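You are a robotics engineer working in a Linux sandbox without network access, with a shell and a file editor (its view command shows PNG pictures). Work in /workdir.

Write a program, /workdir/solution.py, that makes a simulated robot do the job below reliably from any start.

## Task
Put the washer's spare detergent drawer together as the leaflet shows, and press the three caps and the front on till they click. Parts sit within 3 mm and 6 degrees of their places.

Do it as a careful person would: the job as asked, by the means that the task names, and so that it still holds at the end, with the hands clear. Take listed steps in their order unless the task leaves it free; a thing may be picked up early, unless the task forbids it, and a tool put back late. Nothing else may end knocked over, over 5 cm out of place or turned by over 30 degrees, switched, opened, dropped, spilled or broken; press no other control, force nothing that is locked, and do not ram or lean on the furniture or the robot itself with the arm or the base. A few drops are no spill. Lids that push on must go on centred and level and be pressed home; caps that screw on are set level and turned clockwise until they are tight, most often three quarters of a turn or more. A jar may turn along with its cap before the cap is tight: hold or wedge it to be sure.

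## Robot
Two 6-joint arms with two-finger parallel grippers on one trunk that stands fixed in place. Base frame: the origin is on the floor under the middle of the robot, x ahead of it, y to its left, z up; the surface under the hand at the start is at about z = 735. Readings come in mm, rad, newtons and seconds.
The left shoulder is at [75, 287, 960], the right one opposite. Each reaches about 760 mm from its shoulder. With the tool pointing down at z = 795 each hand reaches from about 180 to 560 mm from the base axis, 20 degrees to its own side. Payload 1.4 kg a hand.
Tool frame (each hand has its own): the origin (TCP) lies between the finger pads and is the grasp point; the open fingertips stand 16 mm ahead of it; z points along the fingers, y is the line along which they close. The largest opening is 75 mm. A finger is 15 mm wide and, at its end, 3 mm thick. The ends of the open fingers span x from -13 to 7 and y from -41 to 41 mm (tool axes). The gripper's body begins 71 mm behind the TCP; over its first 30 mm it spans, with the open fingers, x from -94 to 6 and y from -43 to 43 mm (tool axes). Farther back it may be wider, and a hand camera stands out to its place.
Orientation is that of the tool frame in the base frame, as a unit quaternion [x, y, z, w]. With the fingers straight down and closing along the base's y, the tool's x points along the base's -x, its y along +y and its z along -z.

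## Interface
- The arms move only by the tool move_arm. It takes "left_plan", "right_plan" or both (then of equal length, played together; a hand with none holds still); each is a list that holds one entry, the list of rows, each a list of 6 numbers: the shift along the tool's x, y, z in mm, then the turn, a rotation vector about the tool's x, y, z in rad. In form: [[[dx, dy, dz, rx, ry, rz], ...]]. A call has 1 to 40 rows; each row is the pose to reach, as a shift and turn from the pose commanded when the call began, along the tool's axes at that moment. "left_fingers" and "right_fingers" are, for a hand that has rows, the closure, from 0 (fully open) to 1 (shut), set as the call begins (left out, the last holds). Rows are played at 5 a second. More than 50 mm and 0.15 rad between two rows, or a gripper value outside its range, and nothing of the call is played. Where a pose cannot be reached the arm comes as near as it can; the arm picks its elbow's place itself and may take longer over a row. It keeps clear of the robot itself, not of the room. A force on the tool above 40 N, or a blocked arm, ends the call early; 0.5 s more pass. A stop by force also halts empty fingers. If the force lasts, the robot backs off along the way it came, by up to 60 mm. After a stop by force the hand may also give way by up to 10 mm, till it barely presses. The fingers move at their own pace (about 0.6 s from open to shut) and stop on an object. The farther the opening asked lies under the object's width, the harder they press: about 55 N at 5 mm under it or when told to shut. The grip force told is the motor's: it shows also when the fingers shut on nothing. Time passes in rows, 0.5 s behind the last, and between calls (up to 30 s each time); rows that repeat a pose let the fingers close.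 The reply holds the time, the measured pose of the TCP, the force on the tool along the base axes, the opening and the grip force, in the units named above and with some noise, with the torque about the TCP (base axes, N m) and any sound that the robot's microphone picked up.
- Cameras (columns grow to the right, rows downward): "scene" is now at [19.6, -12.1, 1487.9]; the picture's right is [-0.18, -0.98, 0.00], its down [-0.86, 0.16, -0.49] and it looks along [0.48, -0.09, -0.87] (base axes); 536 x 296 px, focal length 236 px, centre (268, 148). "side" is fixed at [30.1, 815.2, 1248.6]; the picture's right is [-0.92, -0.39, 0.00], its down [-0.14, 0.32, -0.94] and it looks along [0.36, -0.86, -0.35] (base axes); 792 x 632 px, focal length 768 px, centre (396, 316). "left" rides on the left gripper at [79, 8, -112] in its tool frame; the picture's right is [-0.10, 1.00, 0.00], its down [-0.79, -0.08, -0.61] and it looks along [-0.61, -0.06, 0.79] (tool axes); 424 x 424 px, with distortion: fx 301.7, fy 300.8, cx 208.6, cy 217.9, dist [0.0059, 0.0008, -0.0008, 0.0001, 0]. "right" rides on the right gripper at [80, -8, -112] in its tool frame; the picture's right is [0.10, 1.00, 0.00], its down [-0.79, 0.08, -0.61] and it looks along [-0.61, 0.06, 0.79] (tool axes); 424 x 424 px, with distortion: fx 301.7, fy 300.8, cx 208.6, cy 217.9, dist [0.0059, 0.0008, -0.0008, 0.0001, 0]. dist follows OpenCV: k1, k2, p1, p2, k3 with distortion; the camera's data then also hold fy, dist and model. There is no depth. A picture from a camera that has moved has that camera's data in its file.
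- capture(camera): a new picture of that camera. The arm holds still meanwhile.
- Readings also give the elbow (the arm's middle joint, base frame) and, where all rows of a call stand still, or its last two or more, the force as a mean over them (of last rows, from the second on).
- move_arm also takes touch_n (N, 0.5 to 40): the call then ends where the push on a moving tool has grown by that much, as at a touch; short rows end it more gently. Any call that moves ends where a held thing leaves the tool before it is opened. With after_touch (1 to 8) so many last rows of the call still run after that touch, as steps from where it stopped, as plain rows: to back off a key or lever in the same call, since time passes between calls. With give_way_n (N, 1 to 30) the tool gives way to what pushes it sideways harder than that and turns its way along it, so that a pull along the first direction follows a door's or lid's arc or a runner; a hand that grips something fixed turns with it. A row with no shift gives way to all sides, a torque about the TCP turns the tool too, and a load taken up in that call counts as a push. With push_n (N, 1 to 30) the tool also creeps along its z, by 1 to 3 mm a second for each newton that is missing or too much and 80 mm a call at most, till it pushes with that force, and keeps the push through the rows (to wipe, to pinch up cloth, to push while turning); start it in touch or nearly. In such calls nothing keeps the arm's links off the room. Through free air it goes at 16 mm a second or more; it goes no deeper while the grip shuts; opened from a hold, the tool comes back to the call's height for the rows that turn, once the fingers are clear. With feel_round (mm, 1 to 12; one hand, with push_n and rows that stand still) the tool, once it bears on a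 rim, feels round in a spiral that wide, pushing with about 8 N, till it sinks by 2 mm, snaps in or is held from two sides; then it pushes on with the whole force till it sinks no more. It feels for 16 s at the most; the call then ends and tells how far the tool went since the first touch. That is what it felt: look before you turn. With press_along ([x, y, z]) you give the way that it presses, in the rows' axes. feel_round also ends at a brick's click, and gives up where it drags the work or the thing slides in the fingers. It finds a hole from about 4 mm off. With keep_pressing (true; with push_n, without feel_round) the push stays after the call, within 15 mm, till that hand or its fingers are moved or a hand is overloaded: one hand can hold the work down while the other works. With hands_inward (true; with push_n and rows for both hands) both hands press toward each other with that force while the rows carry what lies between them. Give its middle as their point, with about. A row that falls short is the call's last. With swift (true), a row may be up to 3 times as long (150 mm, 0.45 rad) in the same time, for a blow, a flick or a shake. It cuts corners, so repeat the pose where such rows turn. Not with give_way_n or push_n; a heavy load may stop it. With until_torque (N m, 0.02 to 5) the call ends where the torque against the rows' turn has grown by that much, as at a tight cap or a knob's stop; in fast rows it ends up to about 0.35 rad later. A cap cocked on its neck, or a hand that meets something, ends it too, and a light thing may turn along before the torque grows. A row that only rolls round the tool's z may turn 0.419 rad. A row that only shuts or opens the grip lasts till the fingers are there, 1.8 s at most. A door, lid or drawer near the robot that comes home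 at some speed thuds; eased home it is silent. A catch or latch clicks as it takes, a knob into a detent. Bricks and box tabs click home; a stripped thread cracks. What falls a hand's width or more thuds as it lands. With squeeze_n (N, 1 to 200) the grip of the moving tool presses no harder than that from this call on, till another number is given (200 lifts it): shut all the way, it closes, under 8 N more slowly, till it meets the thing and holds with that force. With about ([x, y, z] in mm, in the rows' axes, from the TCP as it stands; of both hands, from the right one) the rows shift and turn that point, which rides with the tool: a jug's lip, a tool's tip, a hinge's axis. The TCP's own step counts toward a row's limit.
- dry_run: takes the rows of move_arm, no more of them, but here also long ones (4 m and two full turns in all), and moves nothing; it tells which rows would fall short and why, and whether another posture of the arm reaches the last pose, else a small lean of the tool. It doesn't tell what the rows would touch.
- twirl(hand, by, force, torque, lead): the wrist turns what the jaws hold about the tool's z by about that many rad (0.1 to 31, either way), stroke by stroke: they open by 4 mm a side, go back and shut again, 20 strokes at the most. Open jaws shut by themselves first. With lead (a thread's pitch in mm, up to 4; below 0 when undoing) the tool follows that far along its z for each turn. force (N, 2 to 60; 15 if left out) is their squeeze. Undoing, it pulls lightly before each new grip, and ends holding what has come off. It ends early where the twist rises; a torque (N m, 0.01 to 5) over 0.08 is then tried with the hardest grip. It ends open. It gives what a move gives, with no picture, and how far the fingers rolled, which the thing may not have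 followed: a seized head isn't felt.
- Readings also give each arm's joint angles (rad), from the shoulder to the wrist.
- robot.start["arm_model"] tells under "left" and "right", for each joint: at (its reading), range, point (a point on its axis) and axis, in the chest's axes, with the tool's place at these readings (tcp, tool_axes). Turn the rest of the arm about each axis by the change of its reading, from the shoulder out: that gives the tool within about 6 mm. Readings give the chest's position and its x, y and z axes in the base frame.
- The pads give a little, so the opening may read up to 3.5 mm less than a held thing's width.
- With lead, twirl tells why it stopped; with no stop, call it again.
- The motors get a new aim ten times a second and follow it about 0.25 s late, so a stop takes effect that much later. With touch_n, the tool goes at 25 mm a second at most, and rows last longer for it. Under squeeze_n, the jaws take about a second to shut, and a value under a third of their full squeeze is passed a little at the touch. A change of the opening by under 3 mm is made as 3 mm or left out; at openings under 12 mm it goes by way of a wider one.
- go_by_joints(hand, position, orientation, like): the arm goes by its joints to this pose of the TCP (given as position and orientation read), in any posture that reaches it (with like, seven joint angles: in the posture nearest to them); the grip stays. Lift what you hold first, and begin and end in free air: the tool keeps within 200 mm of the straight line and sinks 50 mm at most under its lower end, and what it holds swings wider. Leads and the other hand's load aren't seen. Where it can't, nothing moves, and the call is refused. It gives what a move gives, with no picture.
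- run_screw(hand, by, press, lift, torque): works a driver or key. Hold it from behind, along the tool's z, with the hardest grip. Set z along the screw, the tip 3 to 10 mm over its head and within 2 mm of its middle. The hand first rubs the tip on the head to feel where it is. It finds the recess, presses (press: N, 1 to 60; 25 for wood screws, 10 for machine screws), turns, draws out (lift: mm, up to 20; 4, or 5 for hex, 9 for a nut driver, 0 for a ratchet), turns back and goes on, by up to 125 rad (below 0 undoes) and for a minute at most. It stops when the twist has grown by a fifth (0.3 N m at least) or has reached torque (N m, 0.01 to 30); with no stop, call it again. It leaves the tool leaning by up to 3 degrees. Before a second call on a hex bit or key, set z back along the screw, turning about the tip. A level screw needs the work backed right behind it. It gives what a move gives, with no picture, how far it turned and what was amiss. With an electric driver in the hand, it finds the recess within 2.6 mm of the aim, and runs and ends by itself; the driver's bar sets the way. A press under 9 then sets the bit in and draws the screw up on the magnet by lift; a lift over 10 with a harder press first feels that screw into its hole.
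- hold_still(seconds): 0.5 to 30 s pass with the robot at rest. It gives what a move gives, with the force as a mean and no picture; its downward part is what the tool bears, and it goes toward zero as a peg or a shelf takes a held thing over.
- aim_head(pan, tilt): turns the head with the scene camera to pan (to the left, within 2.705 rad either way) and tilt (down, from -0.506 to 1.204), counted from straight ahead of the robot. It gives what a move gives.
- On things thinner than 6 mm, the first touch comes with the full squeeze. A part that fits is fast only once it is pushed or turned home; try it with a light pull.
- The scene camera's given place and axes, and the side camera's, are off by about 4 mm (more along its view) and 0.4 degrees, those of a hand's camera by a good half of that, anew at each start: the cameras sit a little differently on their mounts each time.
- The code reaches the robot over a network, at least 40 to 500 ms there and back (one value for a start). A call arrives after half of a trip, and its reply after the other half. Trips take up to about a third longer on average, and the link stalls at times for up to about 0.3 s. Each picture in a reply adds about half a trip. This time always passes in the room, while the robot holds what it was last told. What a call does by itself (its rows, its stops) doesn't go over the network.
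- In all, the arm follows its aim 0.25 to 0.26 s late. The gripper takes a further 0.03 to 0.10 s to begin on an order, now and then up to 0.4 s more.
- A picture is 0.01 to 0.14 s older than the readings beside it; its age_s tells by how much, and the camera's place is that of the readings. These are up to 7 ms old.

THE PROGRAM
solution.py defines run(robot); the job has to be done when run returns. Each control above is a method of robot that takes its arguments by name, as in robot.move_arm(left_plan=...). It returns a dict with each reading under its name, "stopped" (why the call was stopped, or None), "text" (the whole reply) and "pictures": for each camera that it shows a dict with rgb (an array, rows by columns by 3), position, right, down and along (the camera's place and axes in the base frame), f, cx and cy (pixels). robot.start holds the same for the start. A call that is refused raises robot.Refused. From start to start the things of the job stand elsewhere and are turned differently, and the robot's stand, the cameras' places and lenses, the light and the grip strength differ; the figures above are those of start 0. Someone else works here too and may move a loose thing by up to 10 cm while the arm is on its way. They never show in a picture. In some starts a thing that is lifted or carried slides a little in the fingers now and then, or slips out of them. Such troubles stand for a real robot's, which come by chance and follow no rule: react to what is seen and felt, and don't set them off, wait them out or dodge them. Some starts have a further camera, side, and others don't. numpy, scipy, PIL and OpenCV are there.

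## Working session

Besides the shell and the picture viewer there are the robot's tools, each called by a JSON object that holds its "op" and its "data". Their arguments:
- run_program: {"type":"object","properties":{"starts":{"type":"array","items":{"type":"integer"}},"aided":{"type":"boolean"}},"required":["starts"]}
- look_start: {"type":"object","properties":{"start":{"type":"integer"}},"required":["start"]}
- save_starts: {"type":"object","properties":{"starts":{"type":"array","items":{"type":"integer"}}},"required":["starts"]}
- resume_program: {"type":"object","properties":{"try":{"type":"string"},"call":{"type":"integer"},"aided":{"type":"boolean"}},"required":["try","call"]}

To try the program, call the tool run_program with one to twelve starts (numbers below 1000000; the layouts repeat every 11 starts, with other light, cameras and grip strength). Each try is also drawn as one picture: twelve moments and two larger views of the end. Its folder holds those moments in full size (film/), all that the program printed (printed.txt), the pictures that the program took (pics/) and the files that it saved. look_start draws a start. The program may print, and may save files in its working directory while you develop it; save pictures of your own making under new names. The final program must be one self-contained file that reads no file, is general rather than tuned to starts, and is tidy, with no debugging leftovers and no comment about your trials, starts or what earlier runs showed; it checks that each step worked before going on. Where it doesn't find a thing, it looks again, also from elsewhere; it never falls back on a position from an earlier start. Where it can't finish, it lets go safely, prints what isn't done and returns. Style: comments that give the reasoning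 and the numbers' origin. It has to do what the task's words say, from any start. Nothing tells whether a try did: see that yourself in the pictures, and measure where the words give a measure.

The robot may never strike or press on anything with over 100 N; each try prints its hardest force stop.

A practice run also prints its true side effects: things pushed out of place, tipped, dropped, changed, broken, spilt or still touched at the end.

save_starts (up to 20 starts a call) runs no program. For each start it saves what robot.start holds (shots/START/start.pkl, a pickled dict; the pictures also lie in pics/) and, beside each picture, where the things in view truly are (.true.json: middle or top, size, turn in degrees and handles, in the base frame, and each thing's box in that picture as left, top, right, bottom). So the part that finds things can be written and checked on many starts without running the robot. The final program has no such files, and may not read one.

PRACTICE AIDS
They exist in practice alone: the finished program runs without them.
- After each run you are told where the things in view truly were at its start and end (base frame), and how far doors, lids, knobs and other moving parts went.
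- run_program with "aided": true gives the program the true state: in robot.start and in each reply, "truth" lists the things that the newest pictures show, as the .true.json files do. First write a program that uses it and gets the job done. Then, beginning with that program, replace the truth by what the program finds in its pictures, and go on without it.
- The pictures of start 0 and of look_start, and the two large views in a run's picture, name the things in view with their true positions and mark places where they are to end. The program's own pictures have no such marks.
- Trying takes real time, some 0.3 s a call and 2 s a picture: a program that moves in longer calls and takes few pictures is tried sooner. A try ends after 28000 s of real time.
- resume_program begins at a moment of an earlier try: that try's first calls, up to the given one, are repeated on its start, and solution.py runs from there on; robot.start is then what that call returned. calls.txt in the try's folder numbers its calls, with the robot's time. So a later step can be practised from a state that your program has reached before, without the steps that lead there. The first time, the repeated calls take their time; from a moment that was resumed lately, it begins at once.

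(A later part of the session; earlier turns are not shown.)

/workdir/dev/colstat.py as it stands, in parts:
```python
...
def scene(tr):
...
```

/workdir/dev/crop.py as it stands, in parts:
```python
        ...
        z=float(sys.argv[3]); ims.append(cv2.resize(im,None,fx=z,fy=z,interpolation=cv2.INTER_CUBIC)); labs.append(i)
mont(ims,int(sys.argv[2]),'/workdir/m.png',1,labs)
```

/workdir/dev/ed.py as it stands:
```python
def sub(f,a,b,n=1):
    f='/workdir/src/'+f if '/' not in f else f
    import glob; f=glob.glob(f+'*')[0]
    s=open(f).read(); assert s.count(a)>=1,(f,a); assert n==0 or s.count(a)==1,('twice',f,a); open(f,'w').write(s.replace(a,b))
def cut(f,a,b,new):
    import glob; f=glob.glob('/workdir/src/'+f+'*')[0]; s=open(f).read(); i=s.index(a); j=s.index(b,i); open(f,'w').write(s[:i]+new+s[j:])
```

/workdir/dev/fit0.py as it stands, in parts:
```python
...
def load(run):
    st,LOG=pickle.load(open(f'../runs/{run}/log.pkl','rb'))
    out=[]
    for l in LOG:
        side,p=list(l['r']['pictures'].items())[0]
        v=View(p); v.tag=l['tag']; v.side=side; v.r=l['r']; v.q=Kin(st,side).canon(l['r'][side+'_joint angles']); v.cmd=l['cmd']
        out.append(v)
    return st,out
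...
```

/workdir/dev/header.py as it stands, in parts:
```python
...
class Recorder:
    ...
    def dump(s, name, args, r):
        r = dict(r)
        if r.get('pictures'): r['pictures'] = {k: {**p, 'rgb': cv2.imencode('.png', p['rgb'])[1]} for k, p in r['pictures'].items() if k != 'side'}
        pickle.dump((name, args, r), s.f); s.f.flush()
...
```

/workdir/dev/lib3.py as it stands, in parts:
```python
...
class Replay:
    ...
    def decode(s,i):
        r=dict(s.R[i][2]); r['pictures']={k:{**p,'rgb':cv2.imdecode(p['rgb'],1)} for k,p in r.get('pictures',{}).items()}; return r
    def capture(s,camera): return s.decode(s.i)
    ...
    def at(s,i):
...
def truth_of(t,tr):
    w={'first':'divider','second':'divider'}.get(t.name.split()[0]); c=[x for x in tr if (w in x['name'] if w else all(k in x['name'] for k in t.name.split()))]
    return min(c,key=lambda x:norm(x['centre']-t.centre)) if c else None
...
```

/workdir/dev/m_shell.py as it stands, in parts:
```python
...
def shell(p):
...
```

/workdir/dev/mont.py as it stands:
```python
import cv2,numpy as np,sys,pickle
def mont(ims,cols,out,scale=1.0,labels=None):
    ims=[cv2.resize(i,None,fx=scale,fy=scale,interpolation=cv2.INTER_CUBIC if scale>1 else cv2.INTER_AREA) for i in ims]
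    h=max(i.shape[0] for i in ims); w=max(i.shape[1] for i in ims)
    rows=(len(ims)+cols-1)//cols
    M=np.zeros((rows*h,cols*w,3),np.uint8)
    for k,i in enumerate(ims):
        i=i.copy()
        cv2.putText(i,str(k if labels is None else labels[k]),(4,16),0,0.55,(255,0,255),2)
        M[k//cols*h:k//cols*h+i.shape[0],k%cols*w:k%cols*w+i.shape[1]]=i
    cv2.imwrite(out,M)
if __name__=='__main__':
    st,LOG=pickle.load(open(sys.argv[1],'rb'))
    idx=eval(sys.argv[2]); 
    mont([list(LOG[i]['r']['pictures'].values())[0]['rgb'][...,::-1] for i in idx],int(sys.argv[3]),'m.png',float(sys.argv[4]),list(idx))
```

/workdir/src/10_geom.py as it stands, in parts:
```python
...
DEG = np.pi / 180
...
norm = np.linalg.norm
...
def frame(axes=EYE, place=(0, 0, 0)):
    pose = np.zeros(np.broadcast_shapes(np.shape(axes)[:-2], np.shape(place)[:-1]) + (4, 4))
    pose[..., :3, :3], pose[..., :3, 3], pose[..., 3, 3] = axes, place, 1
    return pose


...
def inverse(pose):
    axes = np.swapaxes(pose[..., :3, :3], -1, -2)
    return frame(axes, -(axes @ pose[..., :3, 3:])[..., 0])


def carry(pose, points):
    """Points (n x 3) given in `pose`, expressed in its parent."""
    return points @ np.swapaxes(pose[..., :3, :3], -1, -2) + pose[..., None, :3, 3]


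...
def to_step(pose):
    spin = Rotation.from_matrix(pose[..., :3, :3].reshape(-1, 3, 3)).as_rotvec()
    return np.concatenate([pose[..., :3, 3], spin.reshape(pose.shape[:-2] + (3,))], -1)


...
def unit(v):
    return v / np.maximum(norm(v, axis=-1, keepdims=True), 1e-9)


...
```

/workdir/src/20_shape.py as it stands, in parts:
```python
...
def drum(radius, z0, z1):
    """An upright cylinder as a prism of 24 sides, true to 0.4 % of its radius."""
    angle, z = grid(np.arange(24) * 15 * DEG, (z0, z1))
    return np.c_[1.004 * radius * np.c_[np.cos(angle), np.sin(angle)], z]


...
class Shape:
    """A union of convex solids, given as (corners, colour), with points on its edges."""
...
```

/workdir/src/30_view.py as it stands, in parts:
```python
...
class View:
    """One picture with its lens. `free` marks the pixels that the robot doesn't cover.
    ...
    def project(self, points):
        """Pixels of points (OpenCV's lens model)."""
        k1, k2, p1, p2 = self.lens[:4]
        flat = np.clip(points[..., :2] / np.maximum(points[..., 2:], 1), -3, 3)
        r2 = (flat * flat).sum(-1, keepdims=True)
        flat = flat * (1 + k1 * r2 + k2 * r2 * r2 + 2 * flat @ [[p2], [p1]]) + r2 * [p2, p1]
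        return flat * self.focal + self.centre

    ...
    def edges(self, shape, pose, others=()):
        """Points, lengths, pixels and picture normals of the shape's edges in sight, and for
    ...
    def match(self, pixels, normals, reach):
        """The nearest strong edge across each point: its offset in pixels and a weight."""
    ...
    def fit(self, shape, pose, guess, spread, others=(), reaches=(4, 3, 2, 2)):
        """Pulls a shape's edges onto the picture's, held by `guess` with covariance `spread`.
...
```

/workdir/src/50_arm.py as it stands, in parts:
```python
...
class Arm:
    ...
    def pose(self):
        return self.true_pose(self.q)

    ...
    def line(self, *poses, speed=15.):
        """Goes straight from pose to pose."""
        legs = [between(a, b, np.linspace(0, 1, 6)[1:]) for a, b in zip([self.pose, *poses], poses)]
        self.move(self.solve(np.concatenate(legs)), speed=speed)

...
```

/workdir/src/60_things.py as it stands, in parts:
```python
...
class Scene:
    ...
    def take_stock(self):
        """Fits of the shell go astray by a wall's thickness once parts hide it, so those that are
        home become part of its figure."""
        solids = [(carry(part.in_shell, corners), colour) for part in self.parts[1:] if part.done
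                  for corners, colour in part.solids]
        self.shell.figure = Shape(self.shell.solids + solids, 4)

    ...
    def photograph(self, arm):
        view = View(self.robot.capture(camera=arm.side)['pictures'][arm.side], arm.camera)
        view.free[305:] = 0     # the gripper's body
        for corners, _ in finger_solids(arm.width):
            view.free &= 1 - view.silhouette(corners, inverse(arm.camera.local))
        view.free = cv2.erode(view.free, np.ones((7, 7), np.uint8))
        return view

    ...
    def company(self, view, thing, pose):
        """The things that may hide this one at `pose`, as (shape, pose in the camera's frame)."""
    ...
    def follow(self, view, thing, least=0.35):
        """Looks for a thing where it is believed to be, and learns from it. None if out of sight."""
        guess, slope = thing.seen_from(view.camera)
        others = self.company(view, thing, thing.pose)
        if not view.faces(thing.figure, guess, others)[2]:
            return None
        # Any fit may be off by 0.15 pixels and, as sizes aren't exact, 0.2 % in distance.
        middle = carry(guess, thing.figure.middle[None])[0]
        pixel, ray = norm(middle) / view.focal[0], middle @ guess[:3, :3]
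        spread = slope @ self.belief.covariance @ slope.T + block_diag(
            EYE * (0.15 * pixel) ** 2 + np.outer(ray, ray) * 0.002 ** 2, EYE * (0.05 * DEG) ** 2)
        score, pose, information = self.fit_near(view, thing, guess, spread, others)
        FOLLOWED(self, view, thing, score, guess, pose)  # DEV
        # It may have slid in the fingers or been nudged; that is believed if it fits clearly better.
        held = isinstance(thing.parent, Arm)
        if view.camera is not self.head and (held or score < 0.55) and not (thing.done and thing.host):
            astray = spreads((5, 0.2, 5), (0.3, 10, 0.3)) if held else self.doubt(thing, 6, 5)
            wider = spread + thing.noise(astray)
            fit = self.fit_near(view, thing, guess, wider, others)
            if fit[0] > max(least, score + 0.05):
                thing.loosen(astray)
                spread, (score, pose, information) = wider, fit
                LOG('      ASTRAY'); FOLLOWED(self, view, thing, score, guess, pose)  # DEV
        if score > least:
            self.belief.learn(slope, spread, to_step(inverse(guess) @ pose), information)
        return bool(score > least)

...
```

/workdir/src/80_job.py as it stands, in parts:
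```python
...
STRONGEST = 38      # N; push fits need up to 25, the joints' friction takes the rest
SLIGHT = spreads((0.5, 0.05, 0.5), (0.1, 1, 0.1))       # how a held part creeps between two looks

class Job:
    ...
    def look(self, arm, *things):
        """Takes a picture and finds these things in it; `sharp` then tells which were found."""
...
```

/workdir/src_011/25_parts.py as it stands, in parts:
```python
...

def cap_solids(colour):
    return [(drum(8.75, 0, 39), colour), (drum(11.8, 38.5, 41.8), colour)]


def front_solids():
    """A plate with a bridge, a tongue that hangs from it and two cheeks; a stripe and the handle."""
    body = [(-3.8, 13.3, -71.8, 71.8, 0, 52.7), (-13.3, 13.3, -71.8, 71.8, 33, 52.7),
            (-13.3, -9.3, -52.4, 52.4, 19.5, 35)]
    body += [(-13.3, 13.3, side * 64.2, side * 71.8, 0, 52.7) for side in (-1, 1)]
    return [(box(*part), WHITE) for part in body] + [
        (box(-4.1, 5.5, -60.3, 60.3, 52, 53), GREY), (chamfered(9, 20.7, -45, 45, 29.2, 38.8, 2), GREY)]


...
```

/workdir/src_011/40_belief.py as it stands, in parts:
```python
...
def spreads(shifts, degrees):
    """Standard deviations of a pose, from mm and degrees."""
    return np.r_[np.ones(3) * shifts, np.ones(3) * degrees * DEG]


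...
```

```bash
cd /workdir && export OMP_NUM_THREADS=1; cat > dev/t11.py <<'E'
import sys
sys.path.insert(0,'/workdir/dev')
from lib3 import *
cases=[]
for tag in '13:4','13:0','13:7','13:3':
    R=Replay(tag); ks=sorted(R.snaps)
    for n,i in enumerate(ks[:-1]):
        names=[R.scene.belief.members[t].name for t in R.snaps[i][2]]
        if not any('cap' in x for x in names[-1:]): continue
        # state after the look = the next snapshot's, roughly; use a fresh look instead
        arm,things=R.at(i); cap=things[-1]
        if cap.host is not None and cap.parent is cap.host: continue
        R.job.look(arm,*things)
        if not cap.sharp: continue
        view=R.scene.photograph(arm); pose=inverse(view.camera.pose)@cap.pose
        ang=np.degrees(np.arccos(abs(unit(pose[:3,3])@pose[:3,2])))
        cases.append((tag,i,view,pose,R.scene.company(view,cap,cap.pose),ang,cap.colour))
print(len(cases))
side=[c for c in cases if c[5]>55]
print(len(side))
for z in 12,13,13.5,14,14.5,15,15.5,16:
  o=[]
  for w in 1,1.4,1.8,2.2:
    sh=Shape(cap_solids(GREEN)+[(drum(8.9,z-w/2,z+w/2),WHITE)],2)
    o.append(np.mean([c[2].fit(sh,c[3],c[3],np.diag(spreads(3,5)**2),c[4])[1] for c in side]))
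  print(z,np.round(o,3))
top=[c for c in cases if 25<c[5]<50][::2]
print(len(top))
for z in 13,13.5,14,14.5,15:
  o=[]
  for w in 1,1.4,1.8,2.2,2.8:
    sh=Shape(cap_solids(GREEN)+[(drum(8.9,z-w/2,z+w/2),WHITE)],2)
    o.append(np.mean([c[2].fit(sh,c[3],c[3],np.diag(spreads(3,5)**2),c[4])[1] for c in top]))
  print(z,np.round(o,3))
sh=Shape(cap_solids(GREEN),2)
print([np.mean([c[2].fit(sh,c[3],c[3],np.diag(spreads(3,5)**2),c[4])[1] for c in s]) for s in (side,top)])
E
time python3 dev/t11.py
```

```text
160
27
12 [0.73 0.73 0.73 0.72]
13 [0.76 0.78 0.77 0.75]
13.5 [0.78 0.79 0.77 0.74]
14 [0.75 0.76 0.74 0.73]
14.5 [0.72 0.71 0.7  0.71]
15 [0.71 0.71 0.71 0.7 ]
15.5 [0.68 0.69 0.71 0.71]
16 [0.65 0.66 0.67 0.68]
24
13 [0.69 0.7  0.71 0.72 0.72]
13.5 [0.7  0.7  0.71 0.71 0.71]
14 [0.71 0.7  0.7  0.7  0.7 ]
14.5 [0.71 0.7  0.69 0.69 0.69]
15 [0.7  0.69 0.68 0.67 0.66]
[np.float64(0.7799946990454268), np.float64(0.7120723607485319)]
real	1m16.922s
user	1m14.494s
sys	0m2.143s
```

```bash
cd /workdir/dev && export OMP_NUM_THREADS=1; cat ed.py; python3 - <<'E'
from ed import *
sub('25','''def cap_solids(colour):
    return [(drum(8.75, 0, 39), colour), (drum(11.8, 38.5, 41.8), colour)]''','''def cap_solids(colour):
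    """A tube, its head, and the white ring round it."""
    return [(drum(8.75, 0, 39), colour), (drum(11.8, 38.5, 41.8), colour), (drum(8.9, 12.5, 14.1), WHITE)]''')
E
cat > t12.py <<'E'
# replay looks; print belief-truth for the last thing
import sys
sys.path.insert(0,'/workdir/dev')
import lib3
from lib3 import *
pat=sys.argv[2].replace('_',' ')
notes=[]
def FOL(sc,view,thing,score,guess,pose):
    if pat in thing.name and pose is not None:
        m=thing.shape.middle[None]; notes.append('%.2f j%.1f %.1f'%(score,norm(carry(guess,m)-carry(pose,m)),norm(to_step(inverse(guess)@pose)[3:5])/DEG))
lib3.FOLLOWED=FOL
for spec in sys.argv[1].split('+'):
    tag,rng=spec.split('/'); lo,hi=map(int,rng.split('-')); R=Replay(tag); carry_on=None
    for i in sorted(R.snaps):
        if not lo<=i<=hi: continue
        arm,things=R.at(i); t=things[-1]
        if pat not in t.name: continue
        held=t is arm.held
        if held and carry_on is not None and carry_on[0] is t: t.local=carry_on[1]
        notes.clear(); R.job.look(arm,*things)
        carry_on=(t,t.local) if held else None
        tr=truth_of(t,R.truth); sh=truth_of(R.scene.shell,R.truth)
        e=t.centre-tr['centre'] if tr else None
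        print(i,t.name,'held' if held else 'seat' if t.parent is t.host else 'free','err',None if e is None else e.round(1),'shell',(R.scene.shell.centre-sh['centre']).round(1) if sh and R.scene.shell in things else '', 'tilt %.0f/%s'%(np.degrees(np.arccos(t.pose[2,2])),tr and tr['tilt']),'local',t.local[:3,3].round(1) if held else '',' | '.join(notes))
E
python3 t12.py 13:4/300-520 cap
```

```text
def sub(f,a,b,n=1):
    f='/workdir/src/'+f if '/' not in f else f
    import glob; f=glob.glob(f+'*')[0]
    s=open(f).read(); assert s.count(a)>=1,(f,a); assert n==0 or s.count(a)==1,('twice',f,a); open(f,'w').write(s.replace(a,b))
def cut(f,a,b,new):
    import glob; f=glob.glob('/workdir/src/'+f+'*')[0]; s=open(f).read(); i=s.index(a); j=s.index(b,i); open(f,'w').write(s[:i]+new+s[j:])
302 yellow cap free err [-1.8  2.9 -2.6] shell  tilt 3/0 local  0.61 j5.6 2.7
304 yellow cap free err [-2.3  2.9 -1.6] shell  tilt 3/0 local  0.54 j3.5 1.4
306 yellow cap free err [-1.3  3.2 -2. ] shell  tilt 1/0 local  0.52 j1.6 0.9
311 yellow cap held err [-1.   2.7 -3. ] shell  tilt 1/0 local [-1.2 -0.  50. ] 0.45 j1.1 0.6
313 yellow cap held err [-1.   3.9 -0.8] shell [-2.4  3.7 -0.4] tilt 10/11 local [-1.2  0.  50. ] 0.56 j0.6 1.3
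315 yellow cap held err [-1.7  4.7 -1.6] shell [-2.4  3.8 -0.4] tilt 11/13 local [-1.   0.1 50.8] 0.61 j0.9 0.9
318 yellow cap held err [-1.5  5.5 -2.9] shell [-2.4  3.8 -0.4] tilt 12/14 local [-1.3  0.1 51.4] 0.62 j0.9 0.3
320 yellow cap held err [-1.5  4.3 -2.1] shell [-2.4  3.8 -0.4] tilt 13/11 local [-1.9  0.1 50.8] 0.58 j1.0 0.2 | 0.65 j0.9 3.0
328 yellow cap seat err [-0.7  2.1 -0.3] shell [-1.7  2.9 -0.4] tilt 1/0 local  0.70 j1.1 0.7
330 yellow cap seat err [-0.6  1.9 -0.3] shell [-1.5  2.8 -0.4] tilt 1/0 local  0.69 j0.3 0.1
333 yellow cap seat err [-0.7  1.9 -0.2] shell [-1.6  2.8 -0.4] tilt 1/0 local  0.60 j0.2 0.1
345 yellow cap seat err [-0.4  1.6 -0.9] shell [-0.4  2.3 -0.4] tilt 1/0 local  0.67 j0.3 0.7
350 blue cap free err [-1.   7.2 -1.7] shell  tilt 1/0 local  0.61 j3.0 1.2
352 blue cap free err [-2.9  6.8 -0.5] shell  tilt 1/0 local  0.63 j2.1 0.4
354 blue cap free err [-3.1  6.8 -0. ] shell  tilt 1/0 local  0.64 j0.8 0.3
356 blue cap free err [-3.2  6.3  0. ] shell  tilt 1/0 local  0.60 j1.1 0.1
361 blue cap held err [-0.2  9.5 -5.5] shell  tilt 2/1 local [-3.5 -0.  52.2] 0.58 j2.2 0.8 | 0.67 j7.3 2.4
363 blue cap held err [-0.3 -0.  -5. ] shell [-1.6  3.9 -0.4] tilt 11/13 local [-4.   0.8 53.2] 0.46 j0.5 0.3 | 0.53 j1.3 0.6
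366 blue cap held err [-0.1  1.2 -6. ] shell [-1.5  3.9 -0.4] tilt 1/4 local [-3.5  0.9 52.9] 0.55 j0.4 0.6
369 blue cap held err [-0.5  1.8 -5. ] shell [-1.5  3.9 -0.4] tilt 1/4 local [-2.4  1.  52.4] 0.52 j0.9 0.9
372 blue cap held err [ 0.   1.4 -5. ] shell [-1.5  3.9 -0.4] tilt 1/4 local [-2.2  1.1 52.2] 0.56 j0.4 0.2
380 blue cap held err [ 0.1  1.1 -5.3] shell [-1.5  3.9 -0.4] tilt 10/9 local [-3.   1.2 52.2] 0.53 j0.4 0.9
383 blue cap held err [-0.1  1.3 -4.4] shell [-1.5  3.9 -0.4] tilt 10/10 local [-3.3  1.1 52.3] 0.52 j0.2 0.3
391 blue cap held err [-0.9  1.5 -6. ] shell [-2.5  3.9 -0.4] tilt 8/10 local [-3.5  1.3 52.1] 0.57 j0.2 0.6
393 blue cap held err [-1.1  1.5 -6.1] shell [-2.5  3.9 -0.4] tilt 8/9 local [-3.3  1.3 51.8] 0.54 j0.4 0.1
400 blue cap seat err [-14.1 -13.5   1.9] shell [-3.3  4.3 -0.4] tilt 1/59 local  0.18 j0.2 0.2
402 blue cap seat err [-14.  -13.6   1.9] shell [-3.1  4.2 -0.4] tilt 1/59 local  0.17 j1.0 0.4
407 green cap free err [-0.3  3.9 -1.7] shell  tilt 86/85 local  0.75 j2.1 0.1
409 green cap free err [-0.3  3.6 -2.1] shell  tilt 86/85 local  0.69 j1.4 0.4
411 green cap free err [-0.2  3.5 -2.1] shell  tilt 86/85 local  0.58 j1.1 0.7
413 green cap free err [-0.2  3.2 -2.1] shell  tilt 86/85 local  0.65 j4.4 0.3
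415 green cap free err [-0.2  3.2 -2.1] shell  tilt 86/85 local  0.60 j0.9 0.8
417 green cap free err [-1.   2.2 -3.2] shell  tilt 83/85 local  0.54 j1.6 0.5 | 0.60 j2.0 3.4
422 green cap held err [-0.3  4.2 -1.6] shell  tilt 84/86 local [43.7  1.9  6.9] 0.55 j5.7 3.0 | 0.61 j6.5 3.0
424 green cap held err [-3.6  9.5  0.4] shell  tilt 83/84 local [43.5  2.   7.5] 0.71 j0.6 0.5
426 green cap held err [-2.4 10.1  0.4] shell  tilt 85/86 local [43.4  2.1  7.4] 0.63 j0.2 0.2
431 green cap free err [-1.7  9.4  0.5] shell  tilt 85/86 local  0.60 j3.9 1.4
434 green cap free err [-0.7  8.4  0.5] shell  tilt 85/86 local  0.67 j4.8 0.3
436 green cap free err [-1.1  8.4  0.5] shell  tilt 85/86 local  0.49 j3.3 0.1
441 green cap held err [-0.3  9.8 -0.1] shell  tilt 83/86 local [-30.4   0.   39.6] 0.85 j1.8 1.8
443 green cap held err [-4.8  9.9  0.4] shell  tilt 2/1 local [-30.9   0.   39.5] 0.92 j0.5 0.4
445 green cap held err [-4.9  9.6  1.5] shell  tilt 2/1 local [-31.1  -0.   39.6] 0.87 j0.1 0.1
450 green cap free err [-5.4 10.  -0.1] shell  tilt 0/0 local  0.50 j4.1 0.2
452 green cap free err [-6.  10.5  0.7] shell  tilt 4/0 local  0.57 j1.5 0.3
454 green cap free err [-5.3 10.2  0.8] shell  tilt 4/0 local  0.49 j2.2 0.8
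459 green cap held err [-4.9 10.3 -1.4] shell  tilt 2/0 local [ 4.7  0.7 48.3] 0.40 j1.8 5.6
461 green cap held err [-1.4  4.  -0.6] shell [-2.9  4.7 -0.4] tilt 6/5 local [ 4.7  0.6 48.6] 0.52 j0.4 0.1
464 green cap held err [-2.2  3.8 -0.5] shell [-2.8  4.7 -0.4] tilt 6/5 local [ 4.5  0.5 48.7] 0.50 j0.2 0.3
472 green cap held err [-1.6  3.8 -1. ] shell [-2.8  4.8 -0.4] tilt 9/9 local [ 4.2  0.5 49.4] 0.53 j0.8 0.1
475 green cap held err [-1.9  3.6 -1.5] shell [-2.8  4.8 -0.4] tilt 9/9 local [ 4.   0.4 50.2] 0.58 j0.9 0.2
478 green cap held err [-1.7  2.5 -2.4] shell [-2.8  4.8 -0.4] tilt 9/10 local [ 3.8  0.3 50.6] 0.52 j0.5 0.1
480 green cap held err [-2.2  2.6 -2.3] shell [-2.8  4.8 -0.4] tilt 9/9 local [ 4.1  0.1 50.2] 0.51 j0.4 0.3
488 green cap held err [-2.3  2.8 -2.1] shell [-2.8  4.7 -0.4] tilt 8/8 local [ 4.   0.3 49.8] 0.56 j0.5 0.6
490 green cap held err [-2.6  3.4 -2.4] shell [-2.8  4.8 -0.4] tilt 12/11 local [ 3.9  0.4 49.6] 0.53 j0.2 0.2
500 green cap seat err [-1.6  4.2  0.5] shell [-2.2  5.  -0.4] tilt 1/0 local  0.55 j0.8 1.0
502 green cap seat err [-1.1  7.1  5. ] shell [-2.3  5.  -0.4] tilt 3/0 local  0.53 j0.4 0.2 | 0.61 j5.3 2.3
504 green cap seat err [-1.4  7.1  4.8] shell [-2.3  5.1 -0.4] tilt 2/0 local  0.49 j0.5 0.3 | 0.59 j4.5 0.9
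519 green cap seat err [-2.4  4.5  0.8] shell [-2.6  5.3 -0.4] tilt 0/0 local  0.56 j1.4 0.5
```

```bash
cd /workdir/dev && export OMP_NUM_THREADS=1; cat > zoomfit.py <<'E'
# zoomfit.py 'tag/calls/name+...' cols zoom half [before|after]
import sys
sys.path.insert(0,'/workdir/dev')
from lib3 import *
ims=[];labs=[]
z=float(sys.argv[3]); h=int(sys.argv[4])
def draw(R,i,arm,t):
    sc=R.scene; view=sc.photograph(arm); pose=inverse(view.camera.pose)@t.pose
    c=view.project(carry(pose,t.figure.middle[None]))[0].round()
    raw=R.decode(i)['pictures'][arm.side]['rgb'][...,::-1]
    im=cv2.resize(cv2.getRectSubPix(np.ascontiguousarray(raw),(2*h+1,2*h+1),tuple(map(float,c))),None,fx=z,fy=z,interpolation=cv2.INTER_CUBIC)
    P,l,px,n,o=view.edges(t.figure,pose,sc.company(view,t,t.pose)); off,st=view.match(px,n,2)
    to=lambda p:tuple(np.round(((p-c+h+0.5)*z-0.5)*16).astype(int))
    for p,nn,a,s in zip(px,n,off,st):
        cv2.circle(im,to(p),24,(0,0,255),-1,cv2.LINE_AA,4)
        if s>0: cv2.line(im,to(p),to(p+a*nn),(0,255,255),1,cv2.LINE_AA,4)
    return im
for spec in sys.argv[1].split('+'):
    tag,calls,name=spec.split('/'); R=Replay(tag)
    for i in map(int,calls.split(',')):
        arm,things=R.at(i); t=[x for x in R.scene.parts if x.name==name.replace('_',' ')][0]
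        if 'after' not in sys.argv: ims.append(draw(R,i,arm,t)); labs.append('%d prior'%i)
        if 'before' not in sys.argv: R.job.look(arm,*things); ims.append(draw(R,i,arm,t)); labs.append('%d fit'%i)
mont(ims,int(sys.argv[2]),'/workdir/m.png',1,labs)
E
python3 zoomfit.py 13:4/361,459/blue_cap 2 6 50 >/dev/null; python3 zoomfit.py 13:4/361/blue_cap+13:4/459,502/green_cap 3 5 50
```

```text
Traceback (most recent call last):
  File "/workdir/dev/zoomfit.py", line 22, in <module>
    if 'after' not in sys.argv: ims.append(draw(R,i,arm,t)); labs.append('%d prior'%i)
                                           ~~~~^^^^^^^^^^^
  File "/workdir/dev/zoomfit.py", line 12, in draw
    P,l,px,n,o=view.edges(t.figure,pose,sc.company(view,t,t.pose)); off,st=view.match(px,n,2)
                                                                           ~~~~~~~~~~^^^^^^^^
  File "/workdir/src/30_view.py", line 164, in match
    profile += cv2.remap(self.image, where, None, cv2.INTER_CUBIC,
               ~~~~~~~~~^^^^^^^^^^^^^^^^^^^^^^^^^^^^^^^^^^^^^^^^^^
cv2.error: OpenCV(4.12.0) /io/opencv/modules/imgproc/src/imgwarp.cpp:1703: error: (-215:Assertion failed) !_map1.empty() in function 'remap'
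```

View /workdir/m.png

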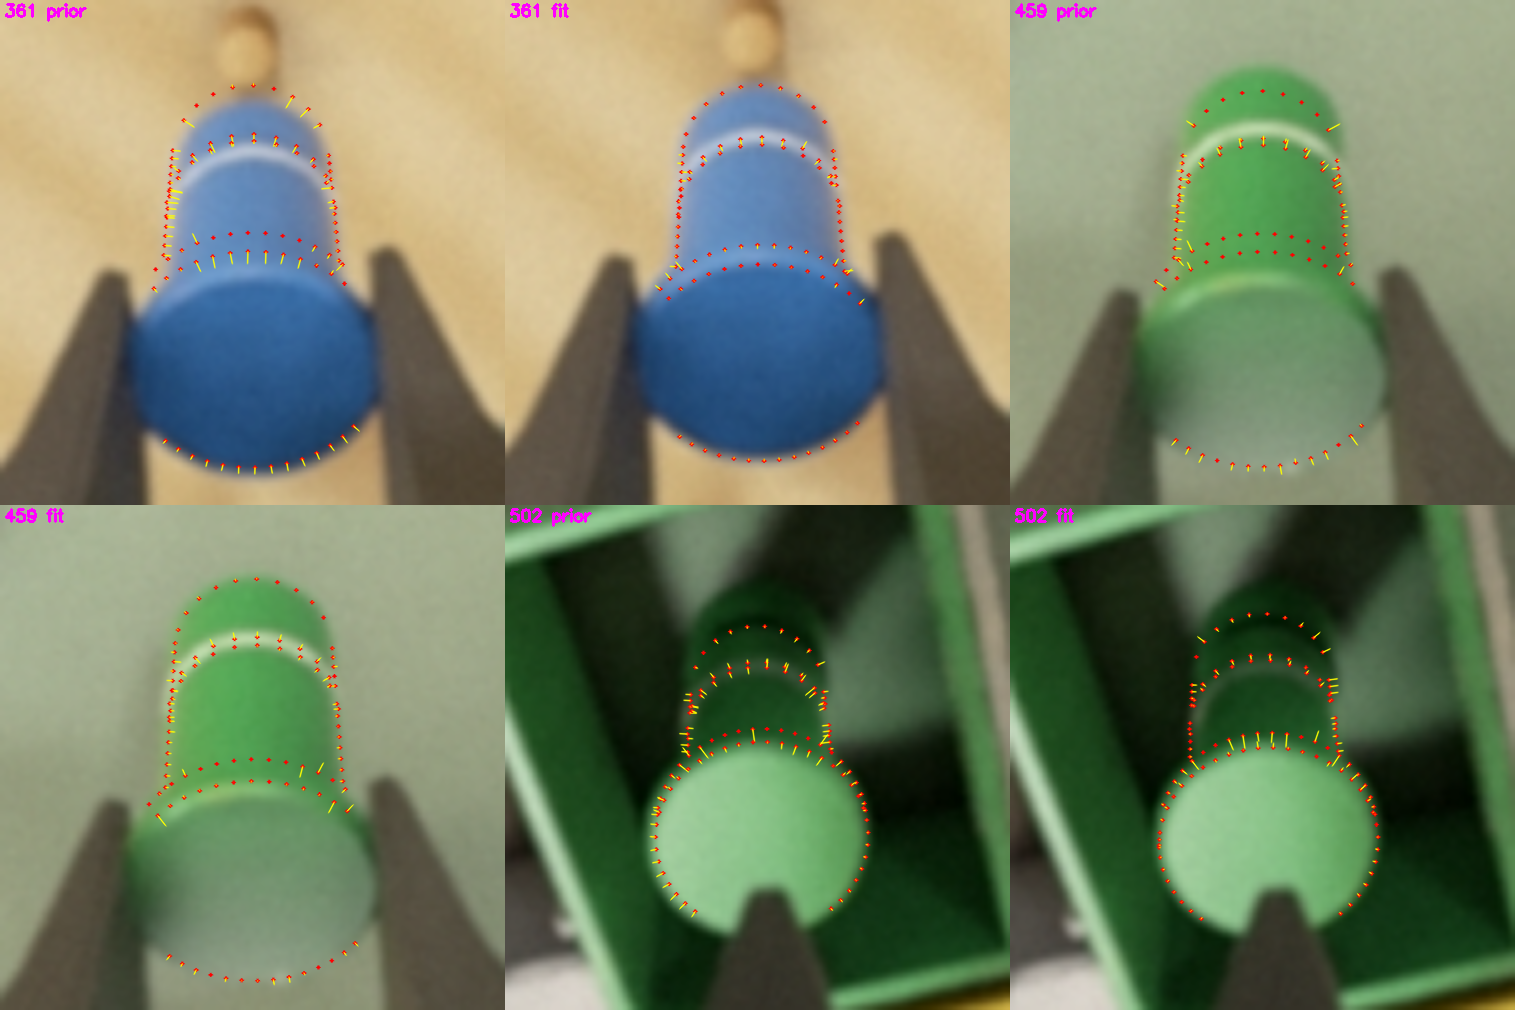

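```bash
cd /workdir/dev && export OMP_NUM_THREADS=1; cat > mkcases.py <<'E'
# collects fitted views for offline fit experiments
import sys
sys.path.insert(0,'/workdir/dev')
from lib3 import *
out=[]
for tag in sys.argv[1:]:
    R=Replay(tag); M=R.scene.belief.members
    for n,i in enumerate(sorted(R.snaps)):
        if n%2: continue
        arm,things=R.at(i); R.job.look(arm,*things); sc=R.scene
        view=sc.photograph(arm); into=inverse(view.camera.pose)
        pic=R.R[i][2]['pictures'][arm.side]
        state=[(t.name,into@t.pose,t.known,t.done) for t in sc.things]
        out.append((tag,i,pic,np.packbits(view.free),state,[(sc.things.index(t),t is arm.held) for t in dict.fromkeys(things) if t.sharp]))
pickle.dump(out,open('/workdir/dev/cases.pkl','wb')); print(len(out))
E
time python3 mkcases.py 13:0 13:3 13:4 13:7
cat > t13.py <<'E'
import sys
sys.path.insert(0,'/workdir/dev')
import lib3
from lib3 import *
C=pickle.load(open('/workdir/dev/cases.pkl','rb'))
sc=Replay('13:0').scene
class Cam: pose=frame()
def setup(c):
    tag,i,pic,free,state,seen=c
    view=View({**pic,'rgb':cv2.imdecode(pic['rgb'],1)},Cam); view.free=np.unpackbits(free)[:view.free.size].reshape(view.free.shape)
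    k=[p.done for p in sc.parts]
    for t,(n,pose,known,done) in zip(sc.things,state): t.parent,t.local,t.known,t.done=None,pose,known,done
    if k!=[p.done for p in sc.parts]: sc.take_stock()
    return view,[(sc.things[j],held) for j,held in seen]
def mk(g):
    def match(self,pixels,normals,reach):
        steps = np.arange(-reach - 1.5, reach + 1.6, 0.5)
        lines = pixels[:, None] + steps[:, None] * normals[:, None]
        profile = 0
        for aside in (-1, 0, 1):
            where = (lines + aside * normals[:, None, ::-1] * (1, -1)).astype(np.float32)
            profile += cv2.remap(self.image, where, None, cv2.INTER_CUBIC,borderMode=cv2.BORDER_REPLICATE) / 3
        slope = norm(profile[:, 2:] - profile[:, :-2], axis=2)
        lin=np.maximum(profile,1)**g
        ls=norm(lin[:, 2:] - lin[:, :-2], axis=2)
        before, here, after = ls[:, :-2], ls[:, 1:-1], ls[:, 2:]; s=slope[:,1:-1]
        strength = np.where((here > before) & (here >= after) & (s > 4), np.minimum(s / 20, 1), 0)
        offset = steps[2:-2] + 0.25 * (before - after) / np.minimum(before - 2 * here + after, -1e-6)
        best = (strength * np.exp(-0.5 * (steps[2:-2] / (0.6 * reach)) ** 2)).argmax(1)
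        rows = np.arange(len(best))
        return np.where(strength[rows, best] > 0, offset[rows, best], 0), strength[rows, best]
    return match
if __name__=='__main__':
  res={}
  G=(1,1.5,2.2,3)
  for c in C:
    view,seen=setup(c)
    for t,held in seen:
        others=sc.company(view,t,t.pose); o=[]
        for g in G:
            View.match=mk(g)
            p,s,_=view.fit(t.figure,t.pose,t.pose,np.diag(spreads(3,3)**2),others); o.append((s,view.swell))
        res.setdefault((c[0],t.name.split()[-1]),[]).append(o)
  for k,v in sorted(res.items(),key=lambda kv:kv[0][::-1]):
    v=np.array(v); print(k,len(v),'share',v[...,0].mean(0).round(3)*100,'swell',v[...,1].mean(0).round(2),v[...,1].std(0).round(2))
E
time python3 t13.py
```

```text
289
('13:0', 'cap') 22 share [79.1 80.3 80.4 80. ] swell [0.06 0.05 0.05 0.04] [0.23 0.21 0.21 0.2 ]
('13:3', 'cap') 24 share [76.4 77.3 76.7 76.1] swell [-0.   -0.01 -0.01  0.  ] [0.25 0.24 0.2  0.18]
('13:4', 'cap') 35 share [60.7 60.6 60.6 61.4] swell [-0.07 -0.07 -0.03  0.06] [0.36 0.32 0.32 0.34]
('13:7', 'cap') 29 share [77.1 78.3 78.7 78.9] swell [ 0.01  0.02 -0.01 -0.02] [0.18 0.2  0.19 0.17]
('13:0', 'divider') 9 share [91.4 91.4 91.1 90.7] swell [0.04 0.07 0.11 0.16] [0.09 0.11 0.13 0.15]
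('13:3', 'divider') 9 share [83.6 83.6 83.1 81.8] swell [-0.    0.02  0.04  0.08] [0.1  0.1  0.14 0.2 ]
('13:4', 'divider') 10 share [81.6 81.3 80.7 80.5] swell [ 0.07  0.04  0.01 -0.01] [0.19 0.21 0.27 0.32]
('13:7', 'divider') 8 share [89.2 89.  89.1 88.7] swell [0.07 0.11 0.16 0.2 ] [0.12 0.13 0.14 0.16]
('13:0', 'front') 9 share [69.2 67.4 67.4 67.3] swell [0.08 0.08 0.05 0.02] [0.35 0.33 0.31 0.28]
('13:3', 'front') 18 share [69.3 69.3 69.3 69.3] swell [-0.31 -0.35 -0.4  -0.44] [0.52 0.57 0.64 0.71]
('13:7', 'front') 8 share [70.4 70.3 70.3 70.2] swell [ 0.05  0.03 -0.01 -0.05] [0.32 0.34 0.37 0.41]
('13:0', 'insert') 28 share [85.  84.6 83.5 81.4] swell [-0.06 -0.16 -0.26 -0.35] [0.12 0.13 0.15 0.17]
('13:3', 'insert') 30 share [86.7 86.5 84.8 82.4] swell [-0.18 -0.27 -0.35 -0.43] [0.15 0.15 0.15 0.14]
('13:4', 'insert') 33 share [78.2 78.9 77.6 74.9] swell [ 0.07 -0.05 -0.19 -0.3 ] [0.21 0.19 0.18 0.17]
('13:7', 'insert') 33 share [84.1 84.7 83.9 82.5] swell [-0.04 -0.17 -0.29 -0.4 ] [0.14 0.13 0.15 0.19]
('13:0', 'shell') 28 share [81.7 81.1 79.8 77.9] swell [-0.11 -0.19 -0.29 -0.38] [0.1  0.09 0.1  0.1 ]
('13:3', 'shell') 44 share [80.2 79.7 78.3 76.2] swell [-0.14 -0.22 -0.32 -0.43] [0.14 0.14 0.12 0.11]
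('13:4', 'shell') 38 share [74.6 74.9 73.8 71.7] swell [ 0.04 -0.08 -0.22 -0.36] [0.16 0.13 0.11 0.12]
('13:7', 'shell') 32 share [78.5 78.2 76.9 75. ] swell [-0.11 -0.18 -0.28 -0.38] [0.11 0.1  0.11 0.12]
real	2m28.024s
user	2m25.073s
sys	0m2.843s

real	0m41.184s
user	0m40.787s
sys	0m0.326s
```

```bash
cd /workdir/dev && export OMP_NUM_THREADS=1; cat > t14.py <<'E'
from t13 import *
cases=[]
for c in C:
    view,seen=setup(c)
    for t,held in seen:
        if 'cap' in t.name: cases.append((view,t.pose,sc.company(view,t,t.pose),held))
def model(top=11.,head=11.8,z1=40.6,z0=38.5,r=8.75,ring=13.3,w=1.6,H=41.8):
    return Shape([(drum(r,0,ring-w/2),0),(drum(r-0.15,1,38),WHITE),(drum(r,ring+w/2,39),0),(np.vstack([drum(head,z0,z1),drum(top,z1,H)]),0)],2)
def ev(sh):
    o=[]
    for view,pose,others,held in cases:
        p,s,_=view.fit(sh,pose,pose,np.diag(spreads(3,3)**2),others,(6,4,3,2,2)); o.append((s,view.swell,held,norm(p[:3,3])-norm(pose[:3,3])))
    o=np.array(o); h=o[:,2]>0
    return 'held %.3f sw %.2f dd %.1f free %.3f sw %.2f dd %.1f'%(*o[h][:,(0,1,3)].mean(0),*o[~h][:,(0,1,3)].mean(0))
print('now',ev(Shape(cap_solids(0),2)))
for k in [dict(top=11.8),dict(top=11.4,z1=39),dict(top=11,z1=39),dict(top=10.6,z1=38.6),dict(top=11,z1=41),dict(top=10.5,z1=40.8),dict(top=11,z1=39,head=12.1),dict(top=11.4,z1=39,w=2.2),dict(top=11.4,z1=39,ring=12.8),dict(top=11.4,z1=39,ring=13.8),dict(top=11.4,z1=39,r=8.9),dict(top=11.4,z1=39,r=8.6)]:
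    print(k,ev(model(**k)))
E
time python3 t14.py
```

```text
now held 0.741 sw 0.05 dd 0.2 free 0.711 sw -0.05 dd -0.3
{'top': 11.8} held 0.739 sw 0.05 dd 0.3 free 0.714 sw -0.03 dd -0.3
{'top': 11.4, 'z1': 39} held 0.730 sw 0.12 dd -1.5 free 0.690 sw 0.06 dd -2.5
{'top': 11, 'z1': 39} held 0.741 sw 0.21 dd -2.6 free 0.669 sw 0.05 dd -4.0
{'top': 10.6, 'z1': 38.6} held 0.731 sw 0.20 dd -4.6 free 0.648 sw 0.05 dd -5.0
{'top': 11, 'z1': 41} held 0.747 sw 0.09 dd 0.0 free 0.745 sw 0.12 dd 0.7
{'top': 10.5, 'z1': 40.8} held 0.740 sw 0.14 dd -0.0 free 0.746 sw 0.13 dd 0.4
{'top': 11, 'z1': 39, 'head': 12.1} held 0.738 sw 0.09 dd -2.8 free 0.656 sw -0.12 dd -4.2
{'top': 11.4, 'z1': 39, 'w': 2.2} held 0.727 sw 0.17 dd -1.6 free 0.690 sw 0.03 dd -2.9
{'top': 11.4, 'z1': 39, 'ring': 12.8} held 0.727 sw 0.10 dd -1.8 free 0.689 sw -0.00 dd -2.9
{'top': 11.4, 'z1': 39, 'ring': 13.8} held 0.725 sw 0.25 dd -0.7 free 0.693 sw 0.11 dd -2.2
{'top': 11.4, 'z1': 39, 'r': 8.9} held 0.736 sw 0.08 dd -1.8 free 0.694 sw -0.01 dd -3.0
{'top': 11.4, 'z1': 39, 'r': 8.6} held 0.722 sw 0.22 dd -1.4 free 0.688 sw 0.13 dd -2.2
real	0m15.336s
user	0m14.999s
sys	0m0.324s
```

```bash
cd /workdir/dev && export OMP_NUM_THREADS=1; python3 - <<'E'
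from ed import *
cut('25','def cap_solids','def front_solids','''def cap_solids(colour):
    """A tube with a white ring round it, and a head with a rounded rim."""
    head = np.vstack([drum(11.8, 38.5, 40.9), drum(10.8, 40.9, 41.8)])
    return [(drum(8.75, 0, 12.5), colour), (drum(8.6, 1, 38), WHITE), (drum(8.75, 14.1, 39), colour), (head, colour)]


''')
sub('60','''        # Any fit may be off by 0.15 pixels and, as sizes aren't exact, 0.2 % in distance.
        middle = carry(guess, thing.figure.middle[None])[0]
        pixel, ray = norm(middle) / view.focal[0], middle @ guess[:3, :3]
        spread = slope @ self.belief.covariance @ slope.T + block_diag(
            EYE * (0.15 * pixel) ** 2 + np.outer(ray, ray) * 0.002 ** 2, EYE * (0.05 * DEG) ** 2)''','''        # Any fit may be off by 0.15 pixels. Its distance rests on the thing's size in the picture,
        # and light and blur move that by most of a pixel.
        middle = carry(guess, thing.figure.middle[None])[0]
        pixel = norm(middle) / view.focal[0]
        ray = middle @ guess[:3, :3] * 0.7 * pixel / np.median(thing.figure.half)
        spread = slope @ self.belief.covariance @ slope.T + block_diag(
            EYE * (0.15 * pixel) ** 2 + np.outer(ray, ray), EYE * (0.05 * DEG) ** 2)''')
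sub('60',"astray = spreads((5, 0.2, 5), (0.3, 10, 0.3)) if held","astray = spreads((1, 0.2, 5), (0.3, 10, 0.3)) if held")
sub('80',"SLIGHT = spreads((0.5, 0.05, 0.5), (0.1, 1, 0.1))","SLIGHT = spreads((0.2, 0.05, 0.4), (0.1, 1, 0.1))")
E
python3 t12.py 13:4/300-520 cap | cut -c1-150; python3 zoomfit.py 13:3/478,488,513,515,518,530/front 3 1.3 190 after
```

```text
302 yellow cap free err [-1.8  2.7 -1.1] shell  tilt 5/0 local  0.66 j14.3 5.4
304 yellow cap free err [-2.3  2.3 -2.4] shell  tilt 3/0 local  0.54 j3.8 1.2
306 yellow cap free err [-1.2  3.3 -1.8] shell  tilt 1/0 local  0.56 j6.9 0.7
311 yellow cap held err [-1.  3. -2.] shell  tilt 1/0 local [-0.9 -0.1 49. ] 0.49 j0.9 0.7
313 yellow cap held err [-1.   3.1  0. ] shell [-2.4  3.7 -0.4] tilt 11/11 local [-1.  -0.  48.9] 0.70 j2.1 0.2
315 yellow cap held err [-1.7  3.8 -0.3] shell [-2.4  3.8 -0.4] tilt 13/13 local [-1.   0.  48.9] 0.72 j2.2 0.1
318 yellow cap held err [-1.4  4.1 -1. ] shell [-2.4  3.8 -0.4] tilt 14/14 local [-0.9  0.  48.9] 0.67 j2.0 0.4
320 yellow cap held err [-1.4  3.5 -0.6] shell [-2.4  3.8 -0.4] tilt 11/11 local [-1.1  0.  49.2] 0.75 j2.3 0.1
328 yellow cap seat err [-0.7  2.6  0.1] shell [-1.7  3.1 -0.4] tilt 1/0 local  0.72 j3.0 0.3
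330 yellow cap seat err [-0.6  2.  -0. ] shell [-1.5  2.8 -0.4] tilt 1/0 local  0.67 j0.3 0.2
333 yellow cap seat err [-0.7  1.7  0.4] shell [-1.6  2.8 -0.4] tilt 1/0 local  0.59 j1.5 0.1
345 yellow cap seat err [-0.4  2.1 -0.7] shell [-0.4  2.3 -0.4] tilt 1/0 local  0.74 j2.6 0.4
350 blue cap free err [-0.5  7.1 -1.2] shell  tilt 2/0 local  0.68 j7.3 2.0
352 blue cap free err [-2.3  6.9 -1.1] shell  tilt 1/0 local  0.74 j1.9 0.6
354 blue cap free err [-3.   6.8 -0. ] shell  tilt 1/0 local  0.73 j3.0 0.3
356 blue cap free err [-3.1  6.5  0.1] shell  tilt 1/0 local  0.70 j3.1 0.2
361 blue cap held err [-2.9  7.4  0.6] shell  tilt 0/1 local [-0.7  0.1 46.2] 0.69 j4.8 0.7
363 blue cap held err [-0.9  4.6 -1.2] shell [-1.6  3.9 -0.4] tilt 16/13 local [-2.4  0.1 48.1] 0.52 j5.3 0.7 | 0.59 j3.4 3.4
366 blue cap held err [-0.5  5.5 -0.5] shell [-1.5  3.9 -0.4] tilt 7/4 local [-2.1  0.1 47.9] 0.63 j6.0 0.1
369 blue cap held err [-0.9  5.2 -0.5] shell [-1.5  3.9 -0.4] tilt 6/4 local [-1.8  0.2 47.6] 0.64 j5.9 0.1
372 blue cap held err [-0.5  4.7 -0.4] shell [-1.5  3.9 -0.4] tilt 7/4 local [-1.8  0.2 47.5] 0.64 j5.6 0.2
380 blue cap held err [-1.5  4.4 -0.6] shell [-1.5  3.9 -0.4] tilt 10/9 local [-2.8  0.2 47.2] 0.65 j6.8 2.2
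383 blue cap held err [-1.5  5.3  0.9] shell [-1.5  3.9 -0.4] tilt 12/10 local [-2.6  0.2 46.9] 0.69 j7.3 0.2
391 blue cap held err [-0.2  5.7  0.1] shell [-2.5  3.9 -0.4] tilt 13/10 local [-2.6  0.2 46.3] 0.69 j5.9 0.2
393 blue cap held err [-0.9  5.4 -0.8] shell [-2.5  4.  -0.4] tilt 13/9 local [-2.7  0.2 46. ] 0.68 j5.9 0.6
400 blue cap seat err [-14.2 -13.5   1.9] shell [-3.4  4.3 -0.4] tilt 1/59 local  0.19 j2.6 0.2
402 blue cap seat err [-14.  -13.6   1.9] shell [-3.2  4.2 -0.4] tilt 1/59 local  0.23 j14.7 0.3
407 green cap free err [-0.5  4.3 -0.6] shell  tilt 85/85 local  0.76 j1.5 0.5
409 green cap free err [-0.3  3.7 -2.1] shell  tilt 87/85 local  0.70 j1.0 0.7
411 green cap free err [-0.2  3.5 -2. ] shell  tilt 86/85 local  0.59 j1.6 0.6
413 green cap free err [-0.2  3.3 -2.1] shell  tilt 86/85 local  0.69 j4.3 0.4
415 green cap free err [-0.1  3.2 -2.1] shell  tilt 86/85 local  0.59 j1.3 1.0
417 green cap free err [-1.1  2.6 -1.1] shell  tilt 79/85 local  0.52 j5.4 0.2 | 0.58 j2.0 6.7
422 green cap held err [-0.4  1.5 -4.8] shell  tilt 84/86 local [41.4  2.1 10.8] 0.62 j8.6 2.8
424 green cap held err [-5.  11.4 -2.5] shell  tilt 82/84 local [41.5  2.3 10.9] 0.73 j6.5 0.5
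426 green cap held err [-3.7 11.8 -2.5] shell  tilt 85/86 local [41.6  2.3 10.7] 0.63 j6.8 0.2
431 green cap free err [-1.7  9.3  0.5] shell  tilt 85/86 local  0.57 j4.5 2.3
434 green cap free err [-1.   8.9  0.4] shell  tilt 85/86 local  0.72 j8.0 0.9
436 green cap free err [-3.7  6.  -0.9] shell  tilt 80/86 local  0.50 j4.7 0.2 | 0.65 j6.8 5.5
441 green cap held err [-0.8 10.5  0.9] shell  tilt 86/86 local [-31.2   0.   37.6] 0.88 j3.3 0.9
443 green cap held err [-5.   9.1  1.5] shell  tilt 1/1 local [-31.4  -0.   37.5] 0.89 j1.4 0.3
445 green cap held err [-4.8  9.8  2.6] shell  tilt 3/1 local [-30.   -0.   39.2] 0.85 j2.2 3.0
450 green cap free err [-6.1 10.9 -0. ] shell  tilt 3/0 local  0.48 j4.7 0.5 | 0.55 j2.1 2.7
452 green cap free err [-5.8 10.5  0.4] shell  tilt 3/0 local  0.55 j0.4 1.3
454 green cap free err [-6.4  9.8 -1.6] shell  tilt 2/0 local  0.42 j3.2 0.5 | 0.60 j4.1 5.9
459 green cap held err [-5.4  9.   1.5] shell  tilt 2/0 local [ 6.9  0.7 45. ] 0.41 j4.6 2.1 | 0.48 j0.6 8.9
461 green cap held err [-1.6  3.8 -1.3] shell [-2.9  4.7 -0.4] tilt 9/5 local [ 3.9  0.5 49.1] 0.49 j5.6 0.6 | 0.55 j4.3 5.9
464 green cap held err [-2.2  4.5 -0.6] shell [-2.9  4.7 -0.4] tilt 8/5 local [ 4.3  0.5 48.8] 0.57 j7.7 0.2
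472 green cap held err [-1.8  4.8 -0.4] shell [-2.8  4.8 -0.4] tilt 10/9 local [ 4.   0.5 48.4] 0.60 j8.0 1.2
475 green cap held err [-2.1  5.7  0.8] shell [-2.8  4.8 -0.4] tilt 11/9 local [ 4.2  0.5 47.9] 0.62 j7.8 0.2
478 green cap held err [-2.   5.   0.3] shell [-2.8  4.8 -0.4] tilt 12/10 local [ 4.3  0.6 47.6] 0.61 j7.3 0.1
480 green cap held err [-2.3  5.2  0.7] shell [-2.8  4.8 -0.4] tilt 11/9 local [ 4.6  0.6 46.9] 0.63 j7.3 0.2
488 green cap held err [-1.6  5.4  0.7] shell [-2.8  4.7 -0.4] tilt 10/8 local [ 5.3  0.6 46. ] 0.60 j6.8 0.6
490 green cap held err [-1.9  6.8  0.6] shell [-2.9  4.8 -0.4] tilt 14/11 local [ 5.5  0.6 45.4] 0.60 j6.0 0.2
500 green cap seat err [-1.5  3.8  0.8] shell [-2.2  5.  -0.4] tilt 1/0 local  0.61 j0.9 0.6
502 green cap seat err [-1.6  4.9 -0. ] shell [-2.3  5.  -0.4] tilt 6/0 local  0.52 j1.9 0.3 | 0.61 j0.7 6.3
504 green cap seat err [-1.3  5.4  0.9] shell [-2.3  5.1 -0.4] tilt 5/0 local  0.54 j1.7 0.2 | 0.66 j1.4 4.8
519 green cap seat err [-2.6  4.1  0.3] shell [-2.5  5.4 -0.4] tilt 1/0 local  0.58 j0.9 0.6
```

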